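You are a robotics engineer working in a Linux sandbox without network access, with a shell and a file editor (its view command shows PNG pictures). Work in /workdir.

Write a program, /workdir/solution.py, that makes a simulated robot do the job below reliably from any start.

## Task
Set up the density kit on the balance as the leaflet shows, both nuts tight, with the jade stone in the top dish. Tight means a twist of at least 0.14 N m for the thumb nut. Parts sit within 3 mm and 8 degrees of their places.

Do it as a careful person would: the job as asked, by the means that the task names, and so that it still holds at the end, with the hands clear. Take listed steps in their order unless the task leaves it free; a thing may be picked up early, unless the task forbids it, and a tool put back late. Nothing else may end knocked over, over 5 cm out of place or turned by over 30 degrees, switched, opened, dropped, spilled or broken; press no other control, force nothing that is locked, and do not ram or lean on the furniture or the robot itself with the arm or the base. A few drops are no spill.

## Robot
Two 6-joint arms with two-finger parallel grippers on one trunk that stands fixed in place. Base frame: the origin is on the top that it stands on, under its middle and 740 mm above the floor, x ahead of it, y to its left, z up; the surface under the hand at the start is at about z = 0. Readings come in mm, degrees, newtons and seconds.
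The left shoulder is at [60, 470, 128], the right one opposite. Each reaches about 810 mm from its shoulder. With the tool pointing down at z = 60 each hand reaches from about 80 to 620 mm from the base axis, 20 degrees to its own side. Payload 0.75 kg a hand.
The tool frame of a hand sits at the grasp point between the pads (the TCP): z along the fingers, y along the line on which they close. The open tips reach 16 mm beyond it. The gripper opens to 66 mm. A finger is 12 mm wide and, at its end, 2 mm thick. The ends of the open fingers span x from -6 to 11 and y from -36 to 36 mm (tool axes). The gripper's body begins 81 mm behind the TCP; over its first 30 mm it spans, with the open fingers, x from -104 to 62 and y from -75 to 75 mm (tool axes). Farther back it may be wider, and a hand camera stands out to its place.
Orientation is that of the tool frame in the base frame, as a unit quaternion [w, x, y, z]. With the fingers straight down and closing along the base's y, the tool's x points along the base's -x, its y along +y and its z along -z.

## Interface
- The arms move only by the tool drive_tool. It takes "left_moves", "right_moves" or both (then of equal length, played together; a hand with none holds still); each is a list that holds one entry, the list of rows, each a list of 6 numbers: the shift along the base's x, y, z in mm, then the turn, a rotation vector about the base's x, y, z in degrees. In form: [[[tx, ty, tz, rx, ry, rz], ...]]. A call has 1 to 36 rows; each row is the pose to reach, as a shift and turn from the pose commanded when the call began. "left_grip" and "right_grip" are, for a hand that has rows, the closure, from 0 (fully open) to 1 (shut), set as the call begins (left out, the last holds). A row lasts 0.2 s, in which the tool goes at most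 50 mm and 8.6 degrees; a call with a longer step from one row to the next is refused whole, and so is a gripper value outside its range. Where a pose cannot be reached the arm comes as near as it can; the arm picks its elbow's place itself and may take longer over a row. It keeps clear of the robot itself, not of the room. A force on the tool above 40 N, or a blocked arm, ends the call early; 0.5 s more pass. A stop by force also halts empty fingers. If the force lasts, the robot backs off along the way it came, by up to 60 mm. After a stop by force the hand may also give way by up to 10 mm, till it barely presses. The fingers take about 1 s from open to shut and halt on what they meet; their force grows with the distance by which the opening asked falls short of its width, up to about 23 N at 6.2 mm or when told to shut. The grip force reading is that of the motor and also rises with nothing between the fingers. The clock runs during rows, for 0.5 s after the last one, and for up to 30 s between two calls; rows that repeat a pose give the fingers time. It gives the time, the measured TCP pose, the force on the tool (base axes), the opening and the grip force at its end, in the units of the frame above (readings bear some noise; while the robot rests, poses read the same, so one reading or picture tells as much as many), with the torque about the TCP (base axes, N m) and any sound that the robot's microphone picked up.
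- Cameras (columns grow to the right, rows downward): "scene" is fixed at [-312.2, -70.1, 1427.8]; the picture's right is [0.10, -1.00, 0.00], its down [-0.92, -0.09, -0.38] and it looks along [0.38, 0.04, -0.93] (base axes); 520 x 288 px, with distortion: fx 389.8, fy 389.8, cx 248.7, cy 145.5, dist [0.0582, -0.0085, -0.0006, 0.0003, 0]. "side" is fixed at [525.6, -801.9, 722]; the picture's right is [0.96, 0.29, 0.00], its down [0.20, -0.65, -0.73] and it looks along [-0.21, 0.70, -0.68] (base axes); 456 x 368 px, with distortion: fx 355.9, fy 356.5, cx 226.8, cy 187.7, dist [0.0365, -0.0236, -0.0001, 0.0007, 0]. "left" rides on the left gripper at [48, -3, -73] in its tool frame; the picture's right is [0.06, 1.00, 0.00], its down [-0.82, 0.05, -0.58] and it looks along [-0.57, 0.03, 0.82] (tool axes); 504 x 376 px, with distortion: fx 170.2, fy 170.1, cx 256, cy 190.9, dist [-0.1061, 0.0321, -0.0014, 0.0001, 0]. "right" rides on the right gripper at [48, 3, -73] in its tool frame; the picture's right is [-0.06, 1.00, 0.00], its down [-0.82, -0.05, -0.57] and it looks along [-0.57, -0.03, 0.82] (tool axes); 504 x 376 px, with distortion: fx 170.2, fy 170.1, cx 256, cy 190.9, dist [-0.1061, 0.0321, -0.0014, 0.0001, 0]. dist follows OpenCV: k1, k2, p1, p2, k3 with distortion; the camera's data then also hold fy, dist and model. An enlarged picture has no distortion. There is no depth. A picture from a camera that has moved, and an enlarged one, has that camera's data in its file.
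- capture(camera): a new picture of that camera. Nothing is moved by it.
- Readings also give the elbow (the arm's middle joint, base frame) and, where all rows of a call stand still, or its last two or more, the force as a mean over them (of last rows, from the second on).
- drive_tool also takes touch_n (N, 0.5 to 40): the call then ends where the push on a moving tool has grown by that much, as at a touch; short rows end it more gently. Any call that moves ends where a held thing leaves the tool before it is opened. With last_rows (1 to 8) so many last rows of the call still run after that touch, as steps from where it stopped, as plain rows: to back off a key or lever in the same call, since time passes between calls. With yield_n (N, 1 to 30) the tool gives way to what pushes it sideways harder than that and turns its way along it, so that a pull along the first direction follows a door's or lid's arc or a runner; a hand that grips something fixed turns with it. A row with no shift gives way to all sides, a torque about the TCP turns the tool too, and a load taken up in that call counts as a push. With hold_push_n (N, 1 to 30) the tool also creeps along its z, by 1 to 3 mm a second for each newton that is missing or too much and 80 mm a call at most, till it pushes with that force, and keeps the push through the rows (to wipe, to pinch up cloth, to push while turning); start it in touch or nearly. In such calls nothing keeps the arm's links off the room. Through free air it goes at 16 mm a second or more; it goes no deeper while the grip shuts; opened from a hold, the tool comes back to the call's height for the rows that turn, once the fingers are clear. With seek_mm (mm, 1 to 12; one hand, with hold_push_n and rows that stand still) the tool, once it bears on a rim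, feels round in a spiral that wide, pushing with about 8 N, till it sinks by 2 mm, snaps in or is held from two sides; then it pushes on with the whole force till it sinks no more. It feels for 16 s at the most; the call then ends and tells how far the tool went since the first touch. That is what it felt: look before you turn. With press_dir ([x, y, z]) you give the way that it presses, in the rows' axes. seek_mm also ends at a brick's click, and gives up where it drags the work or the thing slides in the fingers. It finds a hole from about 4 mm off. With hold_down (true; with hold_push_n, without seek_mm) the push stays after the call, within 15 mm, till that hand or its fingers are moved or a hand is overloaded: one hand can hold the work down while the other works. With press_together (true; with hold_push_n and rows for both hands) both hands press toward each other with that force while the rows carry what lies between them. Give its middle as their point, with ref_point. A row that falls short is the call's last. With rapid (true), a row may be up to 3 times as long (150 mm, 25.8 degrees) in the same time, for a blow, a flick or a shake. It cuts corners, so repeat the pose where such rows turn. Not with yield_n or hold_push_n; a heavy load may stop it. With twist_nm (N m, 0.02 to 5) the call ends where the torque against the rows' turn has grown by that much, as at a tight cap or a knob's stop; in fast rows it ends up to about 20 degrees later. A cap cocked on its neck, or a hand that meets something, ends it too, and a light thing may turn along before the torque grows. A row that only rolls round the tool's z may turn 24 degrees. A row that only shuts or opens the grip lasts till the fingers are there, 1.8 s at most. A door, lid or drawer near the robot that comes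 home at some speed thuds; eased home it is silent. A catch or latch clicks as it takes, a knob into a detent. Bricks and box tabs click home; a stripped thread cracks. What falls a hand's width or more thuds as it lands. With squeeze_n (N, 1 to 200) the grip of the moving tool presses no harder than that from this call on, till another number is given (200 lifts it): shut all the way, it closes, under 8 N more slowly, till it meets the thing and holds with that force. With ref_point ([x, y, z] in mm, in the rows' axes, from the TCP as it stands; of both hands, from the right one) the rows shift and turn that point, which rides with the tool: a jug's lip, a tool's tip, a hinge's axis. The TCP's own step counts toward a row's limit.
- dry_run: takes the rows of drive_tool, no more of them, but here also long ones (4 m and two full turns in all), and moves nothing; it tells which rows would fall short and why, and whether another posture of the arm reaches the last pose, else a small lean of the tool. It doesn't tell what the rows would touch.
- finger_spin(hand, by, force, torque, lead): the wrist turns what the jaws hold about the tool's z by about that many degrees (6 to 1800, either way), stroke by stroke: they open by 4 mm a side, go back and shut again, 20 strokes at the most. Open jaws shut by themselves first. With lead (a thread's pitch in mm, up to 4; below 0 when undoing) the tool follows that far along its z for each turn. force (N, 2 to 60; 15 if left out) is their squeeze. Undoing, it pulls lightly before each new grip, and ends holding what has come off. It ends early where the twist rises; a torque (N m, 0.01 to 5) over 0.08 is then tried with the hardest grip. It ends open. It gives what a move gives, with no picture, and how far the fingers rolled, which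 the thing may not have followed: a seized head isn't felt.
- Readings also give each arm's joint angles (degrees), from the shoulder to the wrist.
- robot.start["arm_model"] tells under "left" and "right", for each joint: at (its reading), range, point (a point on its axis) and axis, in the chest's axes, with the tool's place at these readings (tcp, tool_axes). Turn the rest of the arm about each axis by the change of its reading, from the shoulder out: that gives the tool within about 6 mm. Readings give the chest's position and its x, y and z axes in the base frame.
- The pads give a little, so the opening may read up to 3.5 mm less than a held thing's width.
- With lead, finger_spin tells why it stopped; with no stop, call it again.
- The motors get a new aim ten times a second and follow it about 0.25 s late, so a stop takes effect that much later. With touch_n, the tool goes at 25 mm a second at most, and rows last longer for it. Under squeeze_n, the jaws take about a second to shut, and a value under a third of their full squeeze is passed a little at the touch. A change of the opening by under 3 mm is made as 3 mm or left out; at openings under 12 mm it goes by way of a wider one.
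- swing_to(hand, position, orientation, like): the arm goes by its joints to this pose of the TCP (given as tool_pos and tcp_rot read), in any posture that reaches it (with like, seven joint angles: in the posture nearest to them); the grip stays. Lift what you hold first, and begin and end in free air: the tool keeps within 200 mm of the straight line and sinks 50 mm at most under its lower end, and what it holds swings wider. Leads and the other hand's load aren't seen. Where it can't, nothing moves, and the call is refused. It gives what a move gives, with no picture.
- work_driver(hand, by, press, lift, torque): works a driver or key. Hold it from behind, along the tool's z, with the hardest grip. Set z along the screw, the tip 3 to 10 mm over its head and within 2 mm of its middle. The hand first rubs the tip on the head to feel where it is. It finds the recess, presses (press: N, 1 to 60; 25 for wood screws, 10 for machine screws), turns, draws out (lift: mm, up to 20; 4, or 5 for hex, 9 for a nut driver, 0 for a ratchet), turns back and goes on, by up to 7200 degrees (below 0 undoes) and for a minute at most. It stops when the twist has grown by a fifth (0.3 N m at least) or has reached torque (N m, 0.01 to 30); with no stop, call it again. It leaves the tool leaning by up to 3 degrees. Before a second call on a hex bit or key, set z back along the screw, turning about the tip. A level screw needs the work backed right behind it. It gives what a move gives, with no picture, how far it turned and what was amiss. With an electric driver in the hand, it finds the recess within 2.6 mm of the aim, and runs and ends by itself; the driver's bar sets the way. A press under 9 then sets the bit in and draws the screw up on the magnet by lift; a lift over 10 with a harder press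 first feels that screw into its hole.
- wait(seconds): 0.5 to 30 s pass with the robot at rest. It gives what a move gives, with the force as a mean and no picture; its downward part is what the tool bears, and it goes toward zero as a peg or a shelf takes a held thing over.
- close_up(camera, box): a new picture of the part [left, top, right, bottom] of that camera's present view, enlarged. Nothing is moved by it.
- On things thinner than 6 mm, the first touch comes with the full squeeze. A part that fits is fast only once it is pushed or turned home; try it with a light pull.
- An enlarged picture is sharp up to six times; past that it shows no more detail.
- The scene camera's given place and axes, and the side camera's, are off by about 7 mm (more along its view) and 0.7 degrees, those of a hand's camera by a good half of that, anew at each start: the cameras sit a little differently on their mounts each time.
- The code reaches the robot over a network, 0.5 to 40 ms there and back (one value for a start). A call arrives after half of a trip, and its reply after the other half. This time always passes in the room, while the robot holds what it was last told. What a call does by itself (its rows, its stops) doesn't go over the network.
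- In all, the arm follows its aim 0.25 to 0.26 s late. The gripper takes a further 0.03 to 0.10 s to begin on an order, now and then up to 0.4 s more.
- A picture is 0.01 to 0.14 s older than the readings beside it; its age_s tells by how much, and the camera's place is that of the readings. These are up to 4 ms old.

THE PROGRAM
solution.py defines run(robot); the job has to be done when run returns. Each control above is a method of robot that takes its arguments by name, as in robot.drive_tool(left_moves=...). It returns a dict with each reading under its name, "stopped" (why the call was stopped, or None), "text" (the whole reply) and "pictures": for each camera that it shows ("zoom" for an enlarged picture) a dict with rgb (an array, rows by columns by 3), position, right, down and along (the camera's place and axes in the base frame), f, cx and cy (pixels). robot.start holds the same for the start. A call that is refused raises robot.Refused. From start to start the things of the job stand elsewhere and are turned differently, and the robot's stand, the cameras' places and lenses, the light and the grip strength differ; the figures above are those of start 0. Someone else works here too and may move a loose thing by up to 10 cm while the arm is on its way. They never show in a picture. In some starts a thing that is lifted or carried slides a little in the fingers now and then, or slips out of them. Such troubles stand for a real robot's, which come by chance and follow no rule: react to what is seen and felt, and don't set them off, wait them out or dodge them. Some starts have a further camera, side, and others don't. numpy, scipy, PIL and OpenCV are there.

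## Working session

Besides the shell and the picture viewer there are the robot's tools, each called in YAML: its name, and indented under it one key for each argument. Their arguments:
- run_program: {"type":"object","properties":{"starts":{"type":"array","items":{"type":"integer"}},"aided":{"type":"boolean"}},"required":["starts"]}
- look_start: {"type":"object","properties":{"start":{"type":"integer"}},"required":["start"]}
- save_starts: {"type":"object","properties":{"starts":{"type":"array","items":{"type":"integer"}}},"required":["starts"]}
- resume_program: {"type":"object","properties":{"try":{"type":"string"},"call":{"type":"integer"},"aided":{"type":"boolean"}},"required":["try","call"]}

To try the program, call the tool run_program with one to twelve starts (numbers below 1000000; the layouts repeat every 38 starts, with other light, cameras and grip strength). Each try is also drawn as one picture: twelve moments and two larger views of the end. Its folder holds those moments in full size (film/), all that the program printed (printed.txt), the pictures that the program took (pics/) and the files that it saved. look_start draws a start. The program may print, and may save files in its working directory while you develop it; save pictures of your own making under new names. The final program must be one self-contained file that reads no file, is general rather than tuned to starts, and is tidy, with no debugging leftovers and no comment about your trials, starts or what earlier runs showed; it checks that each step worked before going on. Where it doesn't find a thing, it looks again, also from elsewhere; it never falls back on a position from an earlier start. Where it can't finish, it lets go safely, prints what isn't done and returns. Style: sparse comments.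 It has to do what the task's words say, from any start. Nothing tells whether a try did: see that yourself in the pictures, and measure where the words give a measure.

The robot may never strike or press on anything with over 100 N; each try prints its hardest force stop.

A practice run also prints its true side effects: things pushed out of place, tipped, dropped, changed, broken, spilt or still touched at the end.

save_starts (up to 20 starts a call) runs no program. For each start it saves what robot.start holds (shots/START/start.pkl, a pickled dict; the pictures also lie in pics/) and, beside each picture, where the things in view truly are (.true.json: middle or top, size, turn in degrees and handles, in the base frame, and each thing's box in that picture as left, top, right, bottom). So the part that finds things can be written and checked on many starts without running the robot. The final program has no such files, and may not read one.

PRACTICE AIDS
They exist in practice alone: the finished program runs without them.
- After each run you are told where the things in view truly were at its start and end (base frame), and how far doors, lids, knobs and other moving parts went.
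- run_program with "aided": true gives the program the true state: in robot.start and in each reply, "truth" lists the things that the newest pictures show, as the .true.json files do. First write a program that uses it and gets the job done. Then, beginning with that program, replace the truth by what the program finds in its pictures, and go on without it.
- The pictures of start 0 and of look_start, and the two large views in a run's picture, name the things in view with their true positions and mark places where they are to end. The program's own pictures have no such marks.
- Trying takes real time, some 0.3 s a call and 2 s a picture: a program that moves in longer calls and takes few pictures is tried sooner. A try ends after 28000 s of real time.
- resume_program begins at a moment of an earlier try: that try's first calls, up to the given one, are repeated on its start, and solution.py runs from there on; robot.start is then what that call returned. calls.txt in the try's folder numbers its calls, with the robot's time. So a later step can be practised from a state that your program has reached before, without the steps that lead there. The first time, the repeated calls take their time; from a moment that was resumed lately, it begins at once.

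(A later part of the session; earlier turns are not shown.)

```bash
cd /workdir && cat src/h_job.py
```

```text
# ---------------------------------------------------------------- the job
def step(name, base, seat, gate, slack, short=0.0, lift=45):
    """The hand sets the part down short of its seat by short. From gate above that it is in a hole with that slack."""
    return SimpleNamespace(name=name, base=base, seat=seat, gate=gate, slack=slack, short=short, lift=lift)


THREAD, PITCH = 4.8, 0.8
FULL_TURN = 360 * THREAD / PITCH
NUT_SQUEEZE = 24  # the fingers slip before the twist overloads the frame's pin
STEPS = [
    step('collar', 'balance', shift(z=41.5), 22.5, 0.9),
    step('frame', 'balance', shift(z=53), 11, 0.8),
    step('weight', 'frame', shift(79.7, 0, 12), 11, 0.9),
    step('weight', 'frame', shift(-79.7, 0, 12), 11, 0.9),
    step('bridge', 'balance', shift(z=36.5), 5, 0.5),
    step('beaker', 'bridge', shift(z=39), 6, 1.0),
    step('post', 'bridge', shift(0, -43.1, 39), 16, 0.35),
    step('thermometer', 'post', shift(0, 25, 9.6), 68, 0.9, lift=80),
    step('bar', 'frame', shift(z=129), 22, 0.7),
    step('nut', 'frame', shift(50, 0, 139), 12 - THREAD, 0.7, THREAD),
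    step('nut', 'frame', shift(-50, 0, 139), 12 - THREAD, 0.7, THREAD),
    step('hanger', 'bar', shift(z=-92), 102, 1.5, lift=112),
    step('dish', 'hanger', shift(z=112), 7, 0.8),
    step('jade', 'dish', shift(z=11.5), 3, 3.5, 3.5),
]
STORED = {
    'thermometer': step('thermometer', 'holder', shift(-5, -6, 60), 68, 0.9),
    'hanger': step('hanger', 'holder', shift(52, -6, 26), 102, 1.5),
}
TIPS = (4, 0, 12)
GRID = np.mgrid[-3:3.1:0.25, -3:3.1:0.25].reshape(2, -1).T
ROCKING = spread(0.3, 0.3, 0.4, 2.5, 2.5, 1)
ASTRAY = spread(2, 2, 2, 3, 3, 3)


class Job:
    def __init__(self, robot):
        self.robot, self.belief = robot, Belief()
        self.arms = [Arm(robot, self.belief, side) for side in ('left', 'right')]
        names = ['balance', 'holder', 'leaflet'] + [s.name for s in STEPS]
        self.things = [Thing(self.belief, name) for name in names]
        for name, s in STORED.items():
            self.the(name).put(self.the('holder'), s.seat, spread(1, 1, 0.4, 1, 1, 0.1))
            self.the(name).located = True
        self.eyes = Eyes(robot, self.belief, self.arms, self.things)
        self.plan = Planner(self.arms, self.things)
        self.placed, self.last, self.ready, self.inspected = {}, self.arms[0], False, False

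    def the(self, name):
        return next(t for t in self.things if t.name == name)

    # ------------------------------------------------------------ moving about
    @staticmethod
    def moving(arm, stopped):
        if stopped:
            raise Trouble('the %s arm was stopped: %s' % (arm.side, stopped))

    def go(self, arm, T, **options):
        self.moving(arm, arm.follow(*self.plan.way(arm, T), **options))

    def slide(self, arm, T, pace=0.4, **options):
        self.moving(arm, arm.follow(arm.line(T), pace, **options))

    def hop(self, arm, T, rise, free=True):
        self.moving(arm, arm.hop(T, rise, free))

    def back_off(self, arm, height):
        """Straight up, as far as the arm reaches."""
        for T in (raised(arm.hand.pose, share * height) for share in (1, 0.7, 0.45, 0.2)):
            if arm.joints(T) is not None:
                return self.slide(arm, T)

    def rise(self):
        """Both hands up over all that may stand on the table."""
        for arm in self.arms:
            for q in self.plan.above(arm, arm.q, 210 - arm.hand.pose[2, 3]) if arm.hand.pose[2, 3] < 190 else ():
                self.go(arm, fk(arm.base, q), rest=0)

    def park(self, arm):
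        T = shift(300, 480 * arm.sign - 20, 300) @ ry(175)
        if norm(diff(T, arm.hand.pose)[:3]) > 30 and not arm.held:
            self.go(arm, T, rest=0)

    def use(self, arm):
        self.park(self.plan.other(arm))
        self.last = arm

    def view(self, arm, point, distance, taken=(), floor=0):
        """Bring the hand's camera to see the point; gives the tool's pose, or None."""
        T = self.plan.view(arm, point, distance, taken, floor)[1]
        if T is not None:
            self.use(arm)
            self.go(arm, T)
        return T

    # ------------------------------------------------------------ finding
    def learn_arm(self, arm):
        """Learn the camera's place on the hand, then the joints' offsets from views of the balance."""
        for width in (26, 66):
            arm.grip(width)
            self.eyes.calibrate(arm)
        balance, taken, good = self.the('balance'), [], 0
        floor = 0 if all(t.found for t in self.things) else 175
        for distance in (260, 220, 190, 190, 240):
            T = self.view(arm, apply(balance.pose, (0, -15, 42)), distance, taken, floor) if good < 3 else None
            if T is not None:
                taken.append(T)
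                good += bool(self.eyes.match(balance, self.eyes.picture(arm, bounds(balance, 15)), arm))
        if not good:
            balance.located = False
            raise Trouble('the %s hand does not see the balance' % arm.side)
        arm.known = True

    def look_at(self, point, distance, points, odds, floor=0):
        """Bring the empty hand that sees most of the points, by their odds, before the point; gives that arm or None."""
        best = NEVER, None, None
        for arm in [a for a in self.arms if not a.held]:
            cost, T = self.plan.view(arm, point, distance, (), floor,
                                     lambda T: 10 * odds @ self.eyes.sees(arm, T, points) / odds.sum())
            best = min(best, (cost + (arm is not self.last), T, arm), key=lambda b: b[0])
        _, T, arm = best
        if arm:
            self.use(arm)
            arm.grip(66)
            self.go(arm, T)
        return arm

    def look_closely(self, thing):
        points = (bounds(thing) + thing.middle) / 2
        return self.look_at(thing.middle, 130 + np.ptp(points, axis=0).max(), points, np.ones(len(points)))

    def examine(self, thing):
        """Tell from near by how a fallen thing lies."""
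        arm, middle, points = self.look_closely(thing), thing.middle, bounds(thing, 22)
        if arm:
            dud = thing.name, thing.pose[:3, 3]
            self.lose(thing)
            self.eyes.search(arm, (middle[:2] - 20, middle[:2] + 20), self.eyes.picture(arm, points))
            self.eyes.duds += [dud] * (not thing.found)

    def search(self, wanted, near=None):
        """Look for the things until they are found: round the point near first, then all over the table."""
        self.eyes.expect(near)
        for k in range(13):
            if all(t.found for t in wanted):
                break
            self.rise()
            if k in (0 if near is None else 2, 8):
                for arm in self.arms:
                    self.park(arm)
                self.eyes.search(self.eyes, TABLE)
            else:
                point, odds = self.eyes.likeliest()
                arm = self.look_at(point, 340, PLACES, odds, 190)
                if arm:
                    self.eyes.search(arm, (point[:2] - 190, point[:2] + 190))
            for thing in wanted:
                if thing.found and thing.fell:
                    self.examine(thing)

    def seek(self, thing, s):
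        """Find a part: in a seat over which it was lost, or on the table."""
        last = thing.pose
        for home in [h for h in (s, STORED.get(s.name)) if h and thing.fell]:
            base, seat = self.seat_of(home)
            if base.found and norm((base.pose @ seat - last)[:2, 3]) < 25:
                thing.put(base, seat @ shift(z=home.short), spread(1, 1, 1.5, 1, 1, 0.1))
                thing.located = True
                arm = self.look_closely(thing)
                if arm and self.see(arm, thing, 2):
                    return
                thing.put(None, last, np.eye(6))
                self.lose(thing)
        root = thing.root if thing.located else thing
        self.search([root], root.middle if root.pose[:2, 3].any() else None)

    def lose(self, thing, fell=False):
        thing.hang_on(None)
        thing.located, thing.fell, thing.turned, thing.firm = False, thing.fell or fell, 0.0, 0

    # ------------------------------------------------------------ looking
    def see(self, arm, thing, doubt=0.0):
        """Look at a thing that stands somewhere, perhaps up to some times doubt (mm) off where it is believed."""
        margin = 4 + 2.5 * (doubt + np.sqrt(np.diag(self.belief.doubt(thing, arm.camera))[:3].max()))
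        pic = self.eyes.picture(arm, bounds(thing, margin))
        wider = spread(doubt, doubt, 0.7 * doubt, 1, 1, doubt / 2) if doubt else None
        if thing.parent in self.things:
            self.eyes.match(thing.parent, pic, arm, wider)
        return self.eyes.match(thing, pic, arm, wider)

    def see_held(self, arm, pic=None, jolt=1):
        """Find how the held thing sits between the fingers, in which it may slide and pivot."""
        thing = arm.held
        pads = shift(4, 0, 10)
        thing.loosen(about(thing.local, pads, spread(0.1, 0.02, 0.1, 0.05, 0.25 * jolt, 0.05)))
        pic = pic or self.eyes.picture(arm, bounds(thing, 8))
        seen = self.eyes.match(thing, pic, arm, about(thing.local, pads, spread(2, 0.2, 2, 1, 5, 1)))
        if seen is False:
            wider = about(thing.local, pads, spread(4, 0.3, 4, 1.5, 12, 1.5))
            if thing.name == 'frame':
                wider += about(thing.local, pose(pads[:3, 3], thing.local[:3, :3]), spread(0, 0, 0, 0, 0, 14))
            seen = self.eyes.match(thing, self.eyes.picture(arm, bounds(thing, 30)), arm, wider)
        arm.unseen = 0 if seen else arm.unseen + (seen is False)
        if arm.unseen > 2 or not arm.gripping:
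            raise Trouble('the %s is not seen in the hand' % thing.name)
        return seen

    def see_kit(self, arm, points):
        """Fit the balance and all that is on it in one picture; gives the picture and what fitted."""
        pic, seen = self.eyes.picture(arm, points), {}
        for thing in [self.the('balance'), *self.placed.values()]:
            rocks = thing.name == 'frame'
            if thing.parent:
                thing.loosen(spread(0.03, 0.03, 0.03, *[0.12 if rocks else 0.04] * 3))
            seen[thing] = self.eyes.match(thing, pic, arm, ROCKING if rocks else None)
            if rocks and seen[thing] is False:
                seen[thing] = self.eyes.match(thing, pic, arm, spread(0.5, 0.5, 3, 5, 5, 3))
            thing.missed = 0 if seen[thing] else thing.missed + (seen[thing] is False)
        return pic, seen

    def see_seat(self, arm, base, seat, s, whole=False, jolt=1):
        """One picture of the held thing where it meets the rim of its seat, and of what is round that."""
        thing = arm.held
        low, high = thing.shape.skin()[1:]
        level = np.clip(s.gate - self.stance(thing, base, seat, s)[1], 0, high[2] - 5)
        reach = np.maximum(high[:2] + 6, 42 if base.name == 'bar' else 26)
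        points = [corners(thing.pose, *zip(np.r_[low[:2], level] - 3, np.r_[high[:2] + 3, min(high[2], level + 25)])),
                  corners(base.pose @ seat, *zip(np.r_[-reach, max(s.gate - 24, -6)], np.r_[reach, s.gate]))]
        if whole:
            points += [bounds(t) for t in (base, thing, base.root)]
        pic, seen = self.see_kit(arm, np.vstack(points))
        if base not in seen:
            seen[base] = self.eyes.match(base, pic, arm)
        self.see_held(arm, pic, jolt)
        return any(seen.values())

    # ------------------------------------------------------------ taking and setting down
    def settle(self, arm, goal, point, limits, tries=5):
        """Hop until the point, carried by the tool, is within the limits of where the tool's pose goal has it."""
        bias = np.zeros(6)
        for attempt in range(tries + 1):
            miss = np.r_[apply(arm.hand.pose, point) - apply(goal, point), diff(arm.hand.pose, goal)[3:]]
            share = np.abs(miss) / limits
            if max(norm(share[:2]), *share[2:]) < 1 + 0.1 * attempt:
                return True
            bias += 0.3 * np.clip(miss, -2, 2) * (attempt > 0)
            if attempt < tries:
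                self.hop(arm, moved(goal, -bias), 5)
        return False

    def close_on(self, arm, thing, G, width):
        arm.grip(0)
        if not width - 5 < arm.width < width + 3:
            raise Trouble('the grip on the %s reads %.1f mm' % (thing.name, arm.width))
        thing.hang_on(arm.hand)
        arm.held, arm.held_width, arm.unseen = thing, arm.width, 0
        A = adjoint(G @ shift(4, 0, 10))
        thing.loosen(A @ spread(0.5, 2, 0.4, 1.5, 1.0, 2 * (thing.kind.period > 0 or G[2, 2] > -0.5)) @ A.T)
        off = untwist(inv(G @ shift(4, 0, 10)) @ inv(thing.local) @ shift(4, 0, 10))
        H = np.linalg.inv(spread(99, 0.25, 99, 0.6, 99, 0.6 if thing.name in ('bar', 'bridge', 'post') else 99))
        self.belief.learn(np.linalg.inv(A) @ self.belief.between(thing, arm.hand), H, H @ off)

    def still_there(self, arm, thing, doubt, blind=False):
        """Make sure of the thing below the hand, or else give it up as moved."""
        seen = self.see(arm, thing, doubt)
        if seen is False or not (seen or blind):
            if self.see(arm, thing, 12):
                return
            self.eyes.duds.append((thing.name, thing.pose[:3, 3]))
            if thing.parent is self.the('holder') and not self.see(arm, thing.parent):
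                thing = thing.parent
            self.lose(thing)
            raise Trouble('the %s is not where it was' % thing.name)

    def pick(self, arm, thing, G, width, lift, spare=18):
        self.use(arm)
        arm.grip(min(66, width + spare))
        self.go(arm, raised(thing.pose @ G, 45))
        self.still_there(arm, thing, 7)
        arm.misses.append(thing.pose @ G)
        for height in (24, 7):
            if norm((thing.pose @ G - arm.hand.pose)[:2, 3]) > 20:
                raise Trouble('the %s has been moved' % thing.name)
            self.slide(arm, raised(thing.pose @ G, height))
            self.still_there(arm, thing, 0, True)
            if height > 10:
                self.settle(arm, raised(thing.pose @ G, height), TIPS, (3.5, 3.5, 6, 2, 2, 2))
        self.slide(arm, thing.pose @ G, 0.2)
        self.settle(arm, thing.pose @ G, TIPS, (1.5, 1.5, 1.1, 1.5, 1.5, 1.5))
        if norm((thing.pose @ G - arm.hand.pose)[:3, 3]) > 4.5:
            raise Trouble('the %s hand does not get at the %s' % (arm.side, thing.name))
        home = thing.pose
        self.close_on(arm, thing, G, width)
        arm.misses.pop()
        self.draw_out(arm, home, 0, lift)

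    def draw_out(self, arm, home, start, end):
        """Lift the held thing along the axis of the pose home, keeping its foot on that axis."""
        thing = arm.held
        for height in np.linspace(start, end, int(np.ceil((end - start) / 45)) + 1)[1:]:
            self.slide(arm, raised(home, height) @ inv(thing.local))
            self.see_held(arm)
            if thing.name == 'hanger' and 60 < height < 85:
< truncated lines 306-436 >
...    if nut.turned > 0.9 * FULL_TURN and arm.gripping:
                # The reading includes the wrist's friction. The fingers may slip before the higher ones are reached.
                nut.firm += (arm.twist > 0.24) + (arm.twist > (0.2 if nut.turned < FULL_TURN + 200 else 0.175))
        return a

    def screw(self, arm, base, seat, G):
        """Run the held nut down its thread stroke by stroke, and tighten it."""
        nut = arm.held
        nut.hang_on(base)
        arm.held = None
        for _ in range(60):
            X = base.pose @ seat @ pose((inv(seat) @ nut.local)[:3, 3])
            span = self.plan.arc(arm, nut, X, G, 36)
            arm.grip(0, NUT_SQUEEZE)
            turned = self.stroke(arm, nut, X, span)
            if nut.tight:
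                self.slide(arm, raised(arm.hand.pose, -1.5), 0.2, free=False)
            arm.relax()
            arm.grip(36)
            depth = THREAD * min(nut.turned / FULL_TURN, 1)
            nut.put(base, seat @ shift(z=-depth), spread(0.25, 0.25, 0.5, 0.5, 0.5, 0.1))
            if nut.tight:
                return self.back_off(arm, 30)
            if span < 20 or nut.turned > 2 * FULL_TURN:
                break
            self.swivel(arm, nut.pose, G, turned, 0)
            pic, _ = self.see_kit(arm, corners(nut.pose, (-35, 35), (-25, 25), (-12, 20)))
            if not self.eyes.match(nut, pic, arm, spread(1, 1, 1.5, 1, 1, 0.1)):
                raise Trouble('the nut is not seen on its stud')
            self.settle(arm, base.pose @ seat @ pose((inv(seat) @ nut.local)[:3, 3]) @ G, TIPS, (1.5, 1.5, 1.4, 1.5, 1.5, 3))
        raise Trouble('the nut does not get tight')

    def regrip(self, nut, base, seats):
        """Take hold of a nut that is on its thread already."""
        ends = self.plan.strokes(nut, [base.pose @ X for X in seats], nut.kind.grips, 45, 12)
        if not ends:
            raise Trouble('no grip turns the nut')
        (arm, i), (_, k) = min(ends.items(), key=lambda e: e[1][0] + nut.kind.grips[e[0][1]][2])
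        nut.relabel(rz(yaw_of(inv(nut.local) @ seats[k])))
        self.pick(arm, nut, *nut.kind.grips[i][:2], 0)
        return arm, nut.kind.grips[i][0], seats[k]

    # ------------------------------------------------------------ one part from its place to its seat
    def seat_of(self, s):
        base, seat = self.the(s.base), s.seat
        if s.name == 'post' and apply(base.on(self.the('balance')), seat[:3, 3])[1] > 0:
            seat = rz(180) @ seat
        return base, seat

    def hand_over(self, giver, X, G, width):
        taker, thing = self.plan.other(giver), giver.held
        taker.grip(min(66, width + 14))
        self.go(giver, X @ inv(thing.local))
        self.see_held(giver)
        self.go(taker, thing.pose @ G @ shift(z=-60))
        try:
            for back in (28, 14, 0):
                seen = self.see(taker, thing, 3 * (back > 20))
                if not seen and back < 20:
                    raise Trouble('the %s hand does not see the %s' % (taker.side, thing.name))
                self.slide(taker, thing.pose @ G @ shift(z=-back))
            self.see(taker, thing)
            self.settle(taker, thing.pose @ G, TIPS, (1.3, 1.3, 1.3, 1.2, 1.2, 1.2))
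            self.close_on(taker, thing, G, width)
            giver.held = None
        finally:
            empty = taker if giver.held else giver
            empty.grip(min(66, (width if giver.held else giver.width) + 15))
            self.slide(empty, empty.hand.pose @ shift(z=-50))
            self.use(self.plan.other(empty))
        self.see_held(taker)

    def fetch(self, thing, base, seats, s):
        """Get the thing into a hand that can set it on one of the seats; gives that arm, the grip and the seat."""
        grips, upright = thing.kind.grips, thing.pose[2, 2] > 0.8
        finish = self.plan.strokes if s.name == 'nut' else self.plan.holds
        ends = finish(thing, [base.pose @ X for X in seats], grips, s.gate + 22, 12)
        onward = {key: cost + grips[key[1]][2] for key, (cost, _) in ends.items()}
        takes, lift = (grips, s.lift) if upright else (self.plan.takes(thing), 45)
        if not upright:
            ways = self.plan.rightings(thing, takes, onward)
            onward = {key: way[0] for key, way in ways.items()}
        for spare in (18, 18, 8, 8):
            turns = thing.turns()
            starts = self.plan.holds(thing, [thing.pose @ S for S in turns], takes, lift, spare)
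            cost, key = min(((starts[k][0] + onward[k], k) for k in starts if k in onward), default=(NEVER, None),
                            key=lambda c: c[0])
            spot = None
            if cost > min(onward.values(), default=0) + 4 and thing.parent is None:
                first = {k: c + takes[k[1]][2] / 2 for k, (c, _) in starts.items()}
                other, via, X = self.plan.stopover(thing, takes, first, onward)
                if other + 2 < cost:
                    key, spot = via, X
            if key is None:
                continue
            (arm, i), (G, width, _) = key, takes[key[1]]
            thing.relabel(turns[starts[key][1]])
            self.pick(arm, thing, G, width, lift, spare)
            if spot is not None:
                self.put_down(arm, spot)
                continue
            if not upright:
                _, i, spin, X = ways[key]
                if X is None:
                    self.stow(arm)
                    raise Trouble('the %s had to be stood up' % thing.name)
                thing.relabel(spin)
                self.hand_over(arm, X @ spin, *grips[i][:2])
                arm = self.plan.other(arm)
            return arm, grips[i][0], seats[ends[arm, i][1]]
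        if thing.parent is None:
            self.eyes.duds.append((thing.name, thing.pose[:3, 3]))
            self.lose(thing)
        raise Trouble('no grip brings the %s to its place' % thing.name)

    def in_hand(self, thing, base, seats, s):
        """As fetch, for a thing that is held already; one that is held unfitly is put down."""
        for arm in self.arms:
            if arm.held is thing:
                self.see_held(arm)
                grip = inv(thing.local), arm.width, 0
                finish = self.plan.strokes if s.name == 'nut' else self.plan.holds
                end = finish(thing, [base.pose @ X for X in seats], [grip], s.gate + 22, 12).get((arm, 0))
                if end:
                    return arm, grip[0], seats[end[1]]
                self.stow(arm)
                raise Trouble('the %s had to be put down' % thing.name)
        return None

    def in_place(self, thing, s, leeway=0.0):
        base, seat = self.seat_of(s)
        T = inv(seat) @ thing.on(base)
        low, high = thing.shape.skin()[1:]
        miss = apply(T, (low + high) / 2) - (low + high) / 2 if not thing.kind.period else T[:3, 3]
        turned = abs(wrap(yaw_of(T), thing.kind.period)) if thing.kind.period else 0
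        return norm(miss[:2]) < 2 + s.slack and abs(miss[2]) < 2.5 + leeway and max(angle(T[:3, 2], UP), turned) < 7.5

    def covered(self, thing):
        """Whether a later part sits on the thing, which then cannot have gone."""
        return any(t.parent is thing or thing.name == 'collar' != t.name for t in self.placed.values())

    def confirm(self, arm, thing, s, leeway=0.0):
        """See the part in its place, if need be from other sides too."""
        taken, ever = [], False
        for k in range(4):
            pic, _ = self.see_kit(arm, bounds(thing, 25))
            seen = self.eyes.match(thing, pic, arm, ASTRAY * (1 + 3 * k))
            if seen and self.in_place(thing, s, leeway):
                return
            ever = ever or seen
            taken.append(arm.hand.pose)
            if k == 3 or self.view(arm, bounds(thing).mean(0), 170, taken) is None:
                break
        if not ever and not self.covered(thing):
            self.lose(thing, True)
        raise Trouble('the %s is not in its place' % thing.name)

    def centre(self, arm, stone, s):
        """Nudge the stone to the middle of the dish by closing the fingers half way, just over the rim."""
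        base, seat = self.seat_of(s)
        for _ in range(4):
            x, y, _ = (inv(seat) @ stone.on(base))[:3, 3]
            grips = [seat @ grasp((0, 0, 7), 6.5, np.degrees(np.arctan2(y, x)) + a + skew, tilt)
                     for skew in (0, -20, 20) for a in (-90, 90) for tilt in (0, 10, 20, 30)]
            k = self.plan.best_pose(arm, [base.pose @ G for G in grips], np.eye(4), 34, 30, self.plan.obstacles(arm, [stone, base]))[1]
            if np.hypot(x, y) < 1.9 or k is None:
                return
            arm.grip(34)
            self.go(arm, raised(base.pose @ grips[k], 25))
            for height in (8, 0):
                self.see_kit(arm, bounds(stone, 25))
                self.settle(arm, raised(base.pose @ grips[k], height), TIPS, (0.8, 0.8, 0.7, 2, 2, 4))
            arm.grip(21, 3)
            arm.grip(34)
            stone.put(base, seat, spread(1.5, 1.5, 0.3, 0.5, 0.5, 0.1))
            self.back_off(arm, 30)
            self.confirm(arm, stone, s)

    def part_for(self, s):
        """Of the parts of that name, the one on the seat, or else the one on the seat's side of the table."""
        base, seat = self.seat_of(s)
        goal = (base.pose @ seat)[:3, 3]
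        side = min(self.arms, key=lambda arm: norm(goal - arm.base))
        spare = [t for t in self.things if t.name == s.name and t not in self.placed.values()]
        return min(spare, key=lambda t: (t.parent not in self.eyes.hands, not t.found, norm(t.pose[:3, 3] - goal) > 30,
                                         norm(t.pose[:3, 3] - side.base)))

    def mount(self, k):
        s = STEPS[k]
        if not self.part_for(s).found:
            self.seek(self.part_for(s), s)
        thing, (base, seat) = self.part_for(s), self.seat_of(s)
        if not thing.found:
            thing.fell = True
            raise Trouble('the %s is not to be found' % s.name)
        seats = [seat @ S @ shift(z=s.short) for S in thing.kind.turns]
        if thing.parent is base and self.in_place(thing, s, s.short):
            arm = self.last
            if s.name == 'nut' and not thing.tight:
                arm, G, start = self.regrip(thing, base, seats)
        else:
            arm, G, start = self.in_hand(thing, base, seats, s) or self.fetch(thing, base, seats, s)
            self.insert(arm, base, start, s)
        if s.name == 'nut' and arm.held:
            self.screw(arm, base, start, G)
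        elif arm.held:
            self.let_go(arm, base, start @ shift(z=-s.short), s.slack)
        self.confirm(arm, thing, s)
        if s.name == 'jade':
            self.centre(arm, thing, s)
        self.placed[k] = thing

    # ------------------------------------------------------------ when something has gone wrong
    def stow(self, arm):
        """Set the held thing down where it is safe."""
        thing, G = arm.held, inv(arm.held.local)
        arm.unseen, obstacles = -9, self.plan.obstacles(arm, [thing])
        if thing.name in STORED:
            s, holder = STORED[thing.name], self.the('holder')
            seats = [s.seat @ S for S in thing.kind.turns]
            k = self.plan.best_pose(arm, [holder.pose @ X for X in seats], G, opening(arm.width), 45, obstacles)[1]
            if k is not None:
                self.insert(arm, holder, seats[k], s)
                return self.let_go(arm, holder, seats[k], s.slack)
        for rests, drop in ((thing.kind.rests, 0), (thing.kind.falls, 0), (thing.kind.rests + [np.eye(4)], 8)):
            X = self.plan.stand(arm, thing, G, arm.width, sorted(rests, key=lambda R: -R[2, :3] @ thing.pose[2, :3]), drop)
            if X is not None:
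                self.put_down(arm, X)
                return self.lose(thing, True)
        raise Trouble('there is no place to put the %s down' % thing.name)

    def clear_hands(self, stow=True):
        for arm in self.arms:
            if arm.held and not arm.gripping:
                self.lose(arm.held, True)
                arm.held = None
            if arm.held and stow:
                self.stow(arm)
            elif not arm.held and arm.hand.pose[2, 3] < 260:
                arm.grip(max(arm.width, min(arm.held_width + 14, 66)))
                for q in self.plan.above(arm, arm.q, 25):
                    arm.follow(self.plan.sample(arm, [arm.q, q]), 0.4, free=False)

    # ------------------------------------------------------------ the whole
    def prepare(self):
        self.search([self.the('balance')])
        if not self.the('balance').found:
            raise Trouble('the balance is not to be found')
        for arm in self.arms:
            if not arm.known:
                self.learn_arm(arm)
        self.search(self.things)
        self.ready = True

    def check_again(self, k):
        thing = self.placed.pop(k)
        thing.missed = 0
        self.confirm(self.last, thing, STEPS[k])
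        self.placed[k] = thing

    def inspect(self):
        """Look the finished kit over; a part that is seen out of its place counts as not done."""
        self.view(self.last, apply(self.the('balance').pose, (0, 0, 130)), 210)
        pic, seen = self.see_kit(self.last, np.vstack([bounds(t, 10) for t in self.placed.values()]))
        for k, thing in list(self.placed.items()):
            if seen[thing] is False and not self.covered(thing) or not self.in_place(thing, STEPS[k]):
                self.check_again(k)
        self.inspected = True

    def left_to_do(self):
        return [k for k in range(len(STEPS)) if k not in self.placed]

    def advance(self):
        missed = [k for k, t in self.placed.items() if t.missed > 4 and not self.covered(t)]
        if not self.ready:
            self.prepare()
        elif missed and not any(arm.held for arm in self.arms):
            self.check_again(missed[0])
        elif self.left_to_do():
            self.mount(self.left_to_do()[0])
        else:
            self.inspect()

    def attempt(self, action):
        try:
            action()
            return True
        except (Trouble, self.robot.Refused, np.linalg.LinAlgError) as trouble:
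            print('Trouble:', trouble)
            return False

    def work(self):
        failures = 0
        for _ in range(4 * len(STEPS)):
            if self.inspected or failures > 6:
                break
            if failures:
                self.attempt(lambda: self.clear_hands(stow=failures % 3 == 0))
            failures = 0 if self.attempt(self.advance) else failures + 1
        if failures:
            self.attempt(self.clear_hands)
        for arm in self.arms:
            self.attempt(lambda: self.park(arm))


def run(robot):
    job = Job(robot)
    job.work()
    left = [STEPS[k].name for k in job.left_to_do()]
    print('Not done: ' + ', '.join(left) if left else 'The density kit is set up.')
```

```bash
cd /workdir && sed -n 298,440p src/h_job.py
```

```text
    def draw_out(self, arm, home, start, end):
        """Lift the held thing along the axis of the pose home, keeping its foot on that axis."""
        thing = arm.held
        for height in np.linspace(start, end, int(np.ceil((end - start) / 45)) + 1)[1:]:
            self.slide(arm, raised(home, height) @ inv(thing.local))
            self.see_held(arm)
            if thing.name == 'hanger' and 60 < height < 85:
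                self.settle(arm, raised(home, height) @ inv(thing.local), thing.local[:3, 3], (1.5, 1.5, 4, 2, 2, 4))

    def let_go(self, arm, base, seat=None, slack=0.0):
        thing = arm.held
        arm.relax()
        thing.hang_on(base)
        # A hard grip that is opened at once flicks light things away.
        arm.grip(0, 3)
        arm.held = None
        arm.grip(min(66, arm.width + 13))
        if seat is not None:
            thing.put(base, seat, spread(slack / 2, slack / 2, 0.5, 0.5, 0.5, 1))
        self.back_off(arm, 30)

    def put_down(self, arm, X):
        thing = arm.held
        self.go(arm, raised(X, 40) @ inv(thing.local))
        self.see_held(arm)
        self.slide(arm, raised(X, 5) @ inv(thing.local))
        self.settle(arm, raised(X, 5) @ inv(thing.local), TIPS, (4, 4, 3, 1.2, 1.2, 4))
        self.slide(arm, raised(X, -2.5) @ inv(thing.local), 0.2, free=False, rest=1)
        self.let_go(arm, None)
        thing.loosen(about(thing.pose, pose(thing.pose[:3, 3]), spread(1.5, 1.5, 2, 2, 2, 2)))
        self.belief.pin(thing, None, moved(X, diff(thing.pose, X) * (1, 1, 0, 0, 0, 1)), (5, 5, 5, 5, 5, 5))

    # ------------------------------------------------------------ fitting a part into its seat
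    @staticmethod
    def stance(thing, base, seat, s):
        """How the thing misses its seat at the level of the rim, and its height over the seat."""
        T = inv(seat) @ thing.on(base)
        x, y, _ = apply(T, (0, 0, np.clip(s.gate - T[2, 3], 0, s.gate)))
        return np.array([x, y, 0, 0, 0, yaw_of(T) * (thing.kind.period > 0)]), T[2, 3]

    @staticmethod
    def over(arm, base, seat, height, aside=np.zeros(6)):
        """The tool's pose that has the held thing at the height over its seat."""
        return base.pose @ seat @ shift(z=height) @ twist(aside) @ inv(arm.held.local)

    def sink(self, arm, base, seat, s, aside):
        """Lower the held thing in its hole as far as it goes; gives the height left."""
        now, stride = self.stance(arm.held, base, seat, s)[1], 6
        for _ in range(10):
            goal = self.over(arm, base, seat, max(now - stride, -1.5 if now < 8 else 3), aside)
            self.slide(arm, goal, 0.25, free=False, rest=1)
            before, now = now, self.stance(arm.held, base, seat, s)[1]
            if now < 0.8 or now > before - 1.5:
                break
            stride = min(2 * stride, 25)
        self.see_seat(arm, base, seat, s)
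        return self.stance(arm.held, base, seat, s)[1]

    def touch_rim(self, thing, base, seat, s):
        """Take in that the held thing bears on the rim of its seat."""
        T = inv(seat) @ thing.on(base)
        self.belief.pin(thing, base, seat @ raised(T, s.gate - T[2, 3]), (99, 99, 0.8, 99, 99, 99))

    def tap(self, arm, base, seat, s):
        """Tap the held thing onto its seat, learning from each miss where the arm lands and where the hole is."""
        level, bias, odds, aloft, deep = s.gate, np.zeros(6), None, True, 0
        for k in range(26):
            if odds is None:
                odds = (1 + (GRID ** 2).sum(1) / 0.7) ** -2.2
            aside = np.r_[max(GRID, key=lambda p: odds @ np.exp(-((GRID - p) ** 2).sum(1) / 0.7)), 0, 0, 0, 0]
            low = level + 3 if aloft else max(level - 4.5, -2)
            self.hop(arm, self.over(arm, base, seat, low, aside - bias), max(level + 4 - low, 5), aloft)
            self.see_seat(arm, base, seat, s, whole=k % 9 == 8, jolt=1 if aloft else 3)
            miss, now = self.stance(arm.held, base, seat, s)
            if not aloft and (now < level - 2 or now < 1.5) and norm(miss[:2]) < s.slack + 2.5:
                level = now if now < 0.8 else self.sink(arm, base, seat, s, aside - bias)
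                if level < 1.5:
                    return True
                odds = None
                continue
            deep += max(level, now) < min(0.35 * s.gate, 5.5)
            if deep == 2:
                return True
            if not aloft and level == s.gate and -1.5 < now - level < 6:
                self.touch_rim(arm.held, base, seat, s)
                miss, _ = self.stance(arm.held, base, seat, s)
            gain = 0.5 if k == 0 else max(0.4, 0.8 - 0.1 * k)
            bias += gain * np.clip(miss - aside, -2.5, 2.5)
            if not aloft:
                odds = odds * (1 - 0.7 * np.exp(-((GRID - miss[:2]) ** 2).sum(1) / (2 * s.slack ** 2)))
            aloft = level > s.gate - 2 and norm((miss - aside)[:2]) > 1.6 + 0.1 * k
        return False

    def insert(self, arm, base, seat, s):
        thing = arm.held
        self.go(arm, self.over(arm, base, seat, s.gate + 22))
        if not self.see_seat(arm, base, seat, s, whole=True, jolt=4):
            self.find_again(arm, base.root)
            self.go(arm, self.over(arm, base, seat, s.gate + 22))
        self.see_seat(arm, base, seat, s)
        self.slide(arm, self.over(arm, base, seat, s.gate + 6), 0.3)
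        if s.name == 'jade':
            for height in (4, 0):
                self.see_seat(arm, base, seat, s)
                self.settle(arm, self.over(arm, base, seat, height), TIPS, (0.9, 0.9, 0.8, 2, 2, 4))
        elif not self.tap(arm, base, seat, s):
            arm.misses.append(self.over(arm, base, seat, 0))
            self.draw_out(arm, base.pose @ seat, self.stance(thing, base, seat, s)[1], s.gate + 22)
            raise Trouble('the %s does not go in' % thing.name)

    def find_again(self, arm, thing):
        """Follow the balance or the holder, with all that is on it, when it has been moved."""
        for owner in (arm, self.eyes):
            if self.eyes.match(thing, self.eyes.picture(owner, bounds(thing, 100)), owner, spread(35, 35, 1, 0, 0, 10)):
                return
        raise Trouble('the %s is not where it was' % thing.name)

    # ------------------------------------------------------------ the nuts
    def swivel(self, arm, X, H, start, end, **options):
        """Turn the tool, at H on the pose X, clockwise down the thread; gives how far it went."""
        before, path = arm.hand.pose, [arm.q]
        for a in np.linspace(start, end, int(abs(end - start) / 5) + 2)[1:]:
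            q = ik(arm.base, X @ shift(z=-PITCH * a / 360) @ rz(-a) @ H, path[-1])
            if q is None:
                break
            path.append(q)
        arm.follow(path, **options)
        return wrap(-yaw_of(arm.hand.pose @ inv(before)) - 155) + 155

    def stroke(self, arm, nut, X, span):
        """One clockwise stroke, in short steps where the nut may come home; gives how far it went."""
        H, a = inv(X) @ arm.hand.pose, 0
        while a < span and arm.gripping and not nut.tight:
            resists = a > 0 and arm.twist > 0.09 or nut.firm
            end = min(span, a + max(FULL_TURN - 50 - nut.turned, 6 if resists else 13))
            nut.turned += self.swivel(arm, X, H, a, end, free=False)
            a = end
            if nut.turned > 0.9 * FULL_TURN and arm.gripping:
                # The reading includes the wrist's friction. The fingers may slip before the higher ones are reached.
                nut.firm += (arm.twist > 0.24) + (arm.twist > (0.2 if nut.turned < FULL_TURN + 200 else 0.175))
        return a
```

```bash
cd /workdir && cat src/e_arm.py src/d_belief.py
```

```text
# ---------------------------------------------------------------- driving the soft arms
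class Trouble(Exception):
    pass


def gravity(base, q):
    """The torques (N m) that the arm's own weight puts on its joints."""
    F = chain(base, q)
    torque = np.zeros(6)
    for k, centre, mass in ((1, (30, 0, 210), 0.8), (2, (0, 0, 105), 0.32), (3, (0, 0, -50), 0.41),
                            (4, (0, 0, 45), 0.12), (5, (-12, 0, 100), 0.75)):
        for j in range(1, k + 1):
            (x, y, _), axis = apply(F[k], centre) - F[j][:3, 3], F[j][:3, (2, 1, 1, 2, 1, 2)[j]]
            torque[j] += 0.00981 * mass * (x * axis[1] - y * axis[0])
    return torque


class Lag:
    """How far each joint's aim has to lead it, learnt from every free move.

    Each joint has a constant, a sag, friction, friction under load and a passing drift. The last six numbers tell how
    far the pose that the robot holds as commanded lies off the one reckoned here."""
    DRIFT = np.array([0.09, 0.1, 0.13, 0.1, 0.12, 0.1])
    OFFSET = np.arange(30, 36)

    def __init__(self, base, q):
        self.base = base
        self.x = np.r_[0.05, 0, 0.17, 0, 0, 0, -0.186, 0.64, 0.072, 0, -0.05, -0.06, 0.125, 0.08, 0,
                       0, -0.4, 0.1, 0, 0, -0.05, -0.55, 0.18, 0, 0, 0, 0, 0.11, 0, 0, np.zeros(6)]
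        sags = 0, 0.025, 0.025, 0.15, 0.2, 0
        self.P = spread(*np.ravel([(0.05, s, 0.08, s / 2, d) for s, d in zip(sags, self.DRIFT)]), *np.zeros(6))
        self.restart(q, 2)

    def terms(self, q, way):
        H, K = np.zeros((6, 36)), np.linalg.pinv(jacobian(self.base, q), 1e-3)
        for j, load in enumerate(gravity(self.base, q)):
            H[j, 5 * j:5 * j + 5] = 1, load, way[j], way[j] * abs(load), 1
        H[:, 30:] = -np.c_[K[:, :3], K[:, 3:] @ fk(self.base, q)[:3, :3]]
        return H

    def lead(self, q, way):
        return self.terms(q, way) @ self.x

    def fade(self, index, keep, sigma):
        self.x[index] *= keep
        self.P[index] *= keep
        self.P[:, index] *= keep
        self.P[index, index] += np.square(sigma)

    def learn(self, q, way, seen):
        miss = jacobian(self.base, q) @ (seen - self.lead(q, way))
        if norm(miss[:3]) > 7 or norm(miss[3:]) > 2.5:
            self.fade(self.OFFSET, 1, np.repeat([norm(miss[:3]), norm(miss[3:])], 3) / 2)
        self.fade(np.arange(4, 30, 5), 0.7, 0.71 * self.DRIFT)
        self.fade(np.arange(0, 30, 5), 0.99, 0.012)
        for h, lag in zip(self.terms(q, way)[way != 0], seen[way != 0]):
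            doubt = h @ self.P @ h + 0.11 ** 2
            doubt = max(doubt, (lag - h @ self.x) ** 2 / 9)
            gain = self.P @ h / doubt
            self.x += gain * (lag - h @ self.x)
            self.P -= np.outer(gain, h @ self.P)

    def restart(self, q, doubt=1):
        """At the start and after a stop, the robot takes the measured pose and half of the sag as commanded."""
        self.fade(self.OFFSET, 0, doubt * np.array([1.5, 1.5, 2, 0.3, 0.3, 0.3]))
        sag = jacobian(self.base, q) @ self.lead(q, np.zeros(6))
        self.x[self.OFFSET] = np.r_[sag[:3], sag[3:] @ fk(self.base, q)[:3, :3]] / 2


class Arm:
    def __init__(self, robot, belief, side):
        self.robot, self.side, self.sign = robot, side, 1 if side == 'left' else -1
        self.base = np.array([60, 470 * self.sign, 128.0])
        self.reply, self.width = robot.start, robot.start[side + '_grip_width']
        self.aim = self.read_pose(robot.start)
        self.hand = Hand(belief, self.base, ik(self.base, self.aim))
        self.lag, self.known = Lag(self.base, self.hand.q), False
        self.held, self.held_width, self.unseen, self.misses = None, 52.0, 0, []
        self.wide = Picture(robot.start['pictures'][side])
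        self.camera = Node(belief, self.hand, inv(self.aim) @ self.wide.given, spread(3, 3, 6, 0.4, 0.4, 0.4))

    def read_pose(self, reply):
        return from_quat(reply[self.side + '_tool_pos'], reply[self.side + '_tcp_rot'])

    @property
    def q(self):
        """The joints' true angles, as far as they are known."""
        return self.hand.q + self.hand.error

    def take(self, reply):
        if self.side + '_tool_pos' not in reply:
            return
        self.reply, self.width = reply, reply[self.side + '_grip_width']
        coarse = np.array(reply[self.side + '_joint angles'])[[0, 1, 3, 4, 5, 6]]
        coarse[[0, 3, 5]] *= -self.sign
        q = ik(self.base, self.read_pose(reply), coarse)
        self.hand.read(coarse if q is None else q)

    @property
    def gripping(self):
        return self.width > 0.6 * self.held_width

    @property
    def twist(self):
        """The torque (N m) with which the held thing resists a clockwise turn about the vertical."""
        z = self.hand.pose[:3, 2]
        return float(z @ self.reply[self.side + '_torque'] / z[2])

    def joints(self, T):
        return ik(self.base, T, self.q)

    def aim_for(self, q, way):
        read = q - self.hand.error
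        read = read + self.lag.lead(read, way)
        read[2] = max(read[2], 17)
        return fk(self.base, np.clip(read, Q_LOW, Q_HIGH))

    def send(self, aims, **options):
        """Play the commanded poses, in as few calls as the tool allows; gives the reason for a stop."""
        aims = list(aims)
        for _ in range(40):
            rows, last = [], np.zeros(6)
            while aims and len(rows) < 36 and norm(last[3:]) < 140:
                row = diff(aims[0], self.aim)
                share = max(norm(row[:3] - last[:3]) / 48, norm(row[3:] - last[3:]) / 8.3)
                if share > 1:
                    row = last + (row - last) / np.ceil(share)
                else:
                    aims.pop(0)
                rows.append(row)
                last = row
            reply = self.robot.drive_tool(**{self.side + '_moves': [np.round(rows, 4).tolist()]}, **options)
            self.aim = moved(self.aim, last)
            self.take(reply)
            if reply['stopped']:
                self.aim = self.read_pose(reply)
                self.lag.restart(self.hand.q)
                return reply['stopped']
            if 'out of reach' in reply['text']:
                self.lag.fade(Lag.OFFSET, 1, (5, 5, 5, 1, 1, 1))
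            if not aims:
                break
        return None

    def meets_itself(self, T):
        """Whether the robot would hold the tool back from the pose T near the arm's own foot or the mast."""
        out = min(((T[:3, 3] - foot) * (1, 1, 0) for foot in (self.base, np.zeros(3))), key=norm)
        if norm(out) > 235 or T[2, 3] > 125:
            return False
        high, low = (ik(self.base, pose(-5 * unit(out)) @ raised(T, height)) for height in (120, -2))
        if high is None or low is None:
            return True
        path = [*np.linspace(self.q, high, 7)[1:], (high + low) / 2, low]
        rows = [diff(self.aim_for(q, np.zeros(6)), self.aim).tolist() for q in path]
        short = re.search(r'fall short: rows? ([\d, ]+)', self.robot.dry_run(**{self.side + '_moves': [rows]})['text'])
        return bool(short) and str(len(rows)) in re.findall(r'\d+', short[1])

    def follow(self, path, pace=1.0, free=True, rest=2, **options):
        """Run through the true joint angles of the path, leading each joint by its lag."""
        path = np.array([self.q] + list(path))
        poses = [fk(self.base, q) for q in path]
        steps = [diff(b, a) for a, b in zip(poses, poses[1:])]
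        length = np.r_[0, np.cumsum([max(norm(d[:3]) / 36, norm(d[3:]) / 7.2, np.abs(dq).max() / 7.2, 1e-6) / pace
                                     for d, dq in zip(steps, np.diff(path, axis=0))])]
        n = max(1, int(np.ceil(length[-1] + min(length[-1], 2.5) - 0.3)))
        speed = np.minimum(np.minimum(np.arange(n) + 1.0, 0.7 * (n - np.arange(n))), 3)
        at = np.r_[0, np.cumsum(speed)] / speed.sum() * length[-1]
        points = np.array([np.interp(at, length, column) for column in path.T]).T
        idle = np.ptp(path, axis=0) < 0.04
        aims, way = [], np.zeros(6)
        for before, q in zip(points, points[1:]):
            way = np.where(idle, 0, np.where(np.abs(q - before) > 0.002, np.sign(q - before), way))
            if not aims:
                aims.append(self.aim_for(before, 0.6 * way))
            aims.append(self.aim_for(q, way))
        return self.arrive(aims + aims[-1:] * rest, way * (np.abs(path[-1] - path[0]) > 0.3) * free, **options)

    def arrive(self, aims, way, **options):
        stopped = self.send(aims, **options)
        q = self.hand.q
        if way.any() and not stopped:
            self.lag.learn(q, way, ik(self.base, self.aim, q) - q)
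        return stopped

    def hop(self, T, rise, free=True):
        """Up and down again onto the pose T, so that each joint comes in from the same side every time."""
        high, low = self.line(raised(T, rise))[-1], self.line(T)[-1]
        way = np.where(low - high < -0.05, -1.0, 1.0)
        back = high - way * np.maximum(np.array([0.3, 0, 0, 0.5, 0.3, 0.5]) - np.abs(low - high), 0)
        down = [self.aim_for(high + share * (low - high), way) for share in (0, 0, 0.35, 0.65, 0.87, 1, 1)]
        return self.arrive([self.aim_for(back, -way)] * 3 + down, way * free)

    def line(self, T, start=None):
        """Joint angles along the straight way of the tool to the pose T."""
        start = self.hand.pose if start is None else start
        d = diff(T, start)
        n = int(max(norm(d[:3]) / 12, norm(d[3:]) / 5)) + 1
        path = [self.joints(moved(start, d * (i + 1) / n)) for i in range(n)]
        if any(q is None for q in path):
            raise Trouble('the %s arm does not reach that far' % self.side)
        return path

    def relax(self):
        """Take the push off whatever the tool bears on."""
        self.send([self.aim_for(self.q, np.zeros(6))] * 2)

    def grip(self, width, squeeze=200):
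        self.send([self.aim], **{self.side + '_grip': float(np.clip(1 - width / 66, 0, 1))}, squeeze_n=squeeze)

    @property
    def parts(self):
        return gripper(self.hand.pose, self.width)


# ---------------------------------------------------------------- what is known: one Kalman filter over a tree of poses
class Belief:
    def __init__(self):
        self.P, self.nodes = np.zeros((0, 0)), []

    def claim(self, cov):
        n = len(self.P)
        self.P = np.pad(self.P, (0, 6))
        self.P[n:, n:] = cov
        return slice(n, n + 6)

    def between(self, node, base):
        """How the state's errors twist the node, in its own frame, against the base."""
        return adjoint(inv(node.pose)) @ (node.rates() - (base.rates() if base else 0))

    def doubt(self, node, base=None):
        J = self.between(node, base)
        return J @ self.P @ J.T

    def learn(self, J, H, pull):
        """Take in a measurement of J times the error, with the information H and the information vector pull."""
        PJ = self.P @ J.T
        K = PJ @ np.linalg.inv(np.eye(len(H)) + H @ J @ PJ)
        self.P -= K @ H @ PJ.T
        self.P = (self.P + self.P.T) / 2
        step = K @ pull
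        for node in self.nodes:
            node.nudge(step)

    def pin(self, node, base, wanted, sigma):
        """Take in that the node stands at the pose wanted on the base."""
        H = np.linalg.inv(spread(*sigma))
        self.learn(self.between(node, base), H, H @ untwist(inv(node.on(base)) @ wanted))

    def rewrite(self, slot, J):
        A = np.eye(len(self.P))
        A[slot] = J
        self.P = A @ self.P @ A.T

    def blur(self, slot, cov, keep=1.0):
        self.P[slot] *= keep
        self.P[:, slot] *= keep
        self.P[slot, slot] += cov


def about(T, pivot, cov):
    """The covariance of twists in the frame pivot, as twists in the frame T."""
    A = adjoint(inv(T) @ pivot)
    return A @ cov @ A.T


class Node:
    def __init__(self, belief, parent, local, cov):
        self.belief, self.parent, self.local, self.slot = belief, parent, local, belief.claim(cov)
        belief.nodes.append(self)

    @property
    def pose(self):
        return self.parent.pose @ self.local if self.parent else self.local

    def on(self, base):
        return inv(base.pose) @ self.pose if base else self.pose

    def rates(self):
        J = self.parent.rates() if self.parent else np.zeros((6, len(self.belief.P)))
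        J[:, self.slot] += adjoint(self.pose)
        return J

    def nudge(self, step):
        self.local = self.local @ twist(step[self.slot])

    def hang_on(self, parent):
        self.belief.rewrite(self.slot, self.belief.between(self, parent))
        self.parent, self.local = parent, self.on(parent)

    def put(self, parent, local, cov):
        self.parent, self.local = parent, local
        self.belief.blur(self.slot, cov, 0.0)

    def loosen(self, cov):
        self.belief.blur(self.slot, cov)


class Thing(Node):
    def __init__(self, belief, name):
        super().__init__(belief, None, np.eye(4), np.eye(6))
        self.name, self.kind, self.shape = name, KINDS[name], KINDS[name].shape
        self.located, self.fell, self.missed, self.turned, self.firm = False, False, 0, 0.0, 0

    @property
    def tight(self):
        """Whether a nut has surely borne the full twist."""
        return self.firm > 1

    @property
    def found(self):
        return self.located and (not isinstance(self.parent, Thing) or self.parent.found)

    @property
    def root(self):
        return self.parent.root if isinstance(self.parent, Thing) else self

    @property
    def middle(self):
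        return apply(self.pose, np.mean(self.shape.skin()[1:], axis=0))

    def turns(self):
        """The turns about the vertical that leave it looking the same."""
        return self.kind.turns[:None if abs(self.pose[2, 2]) > 0.9 else 1]

    def relabel(self, S):
        J = np.zeros((6, len(self.belief.P)))
        J[:, self.slot] = adjoint(inv(S))
        self.belief.rewrite(self.slot, J)
        self.local = self.local @ S

    def rides_on(self, node):
        return self.parent is node or isinstance(self.parent, Thing) and self.parent.rides_on(node)


class Hand:
    """The tool's true pose: the joints as read, with fixed offsets and some play that changes with the posture."""
    PLAY = spread(0.06, 0.12, 0.15, 0.15, 0.2, 0.12)

    def __init__(self, belief, base, q):
        self.belief, self.base, self.q = belief, base, q
        J = jacobian(base, q)[:3]
        self.slot = belief.claim(np.linalg.inv(np.eye(6) / 1.9 ** 2 + J.T @ J / 12 ** 2))
        self.play_slot = belief.claim(self.PLAY)
        self.offset, self.play = np.zeros(6), np.zeros(6)
        self.nudge(np.zeros(len(belief.P)))
        belief.nodes.append(self)

    @property
    def error(self):
        return self.offset + self.play

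    def rates(self):
        J = np.zeros((6, len(self.belief.P)))
        J[:, self.slot] = J[:, self.play_slot] = adjoint(pose(self.pose[:3, 3])) @ jacobian(self.base, self.q + self.error)
        return J

    def nudge(self, step):
        self.offset, self.play = self.offset + step[self.slot], self.play + step[self.play_slot]
        self.pose = fk(self.base, self.q + self.error)

    def read(self, q):
        keep = np.exp(-(norm(q - self.q) + 0.15) / 45)
        self.belief.blur(self.play_slot, (1 - keep * keep) * self.PLAY, keep)
        self.q, self.play = q, keep * self.play
        self.pose = fk(self.base, q + self.error)
```

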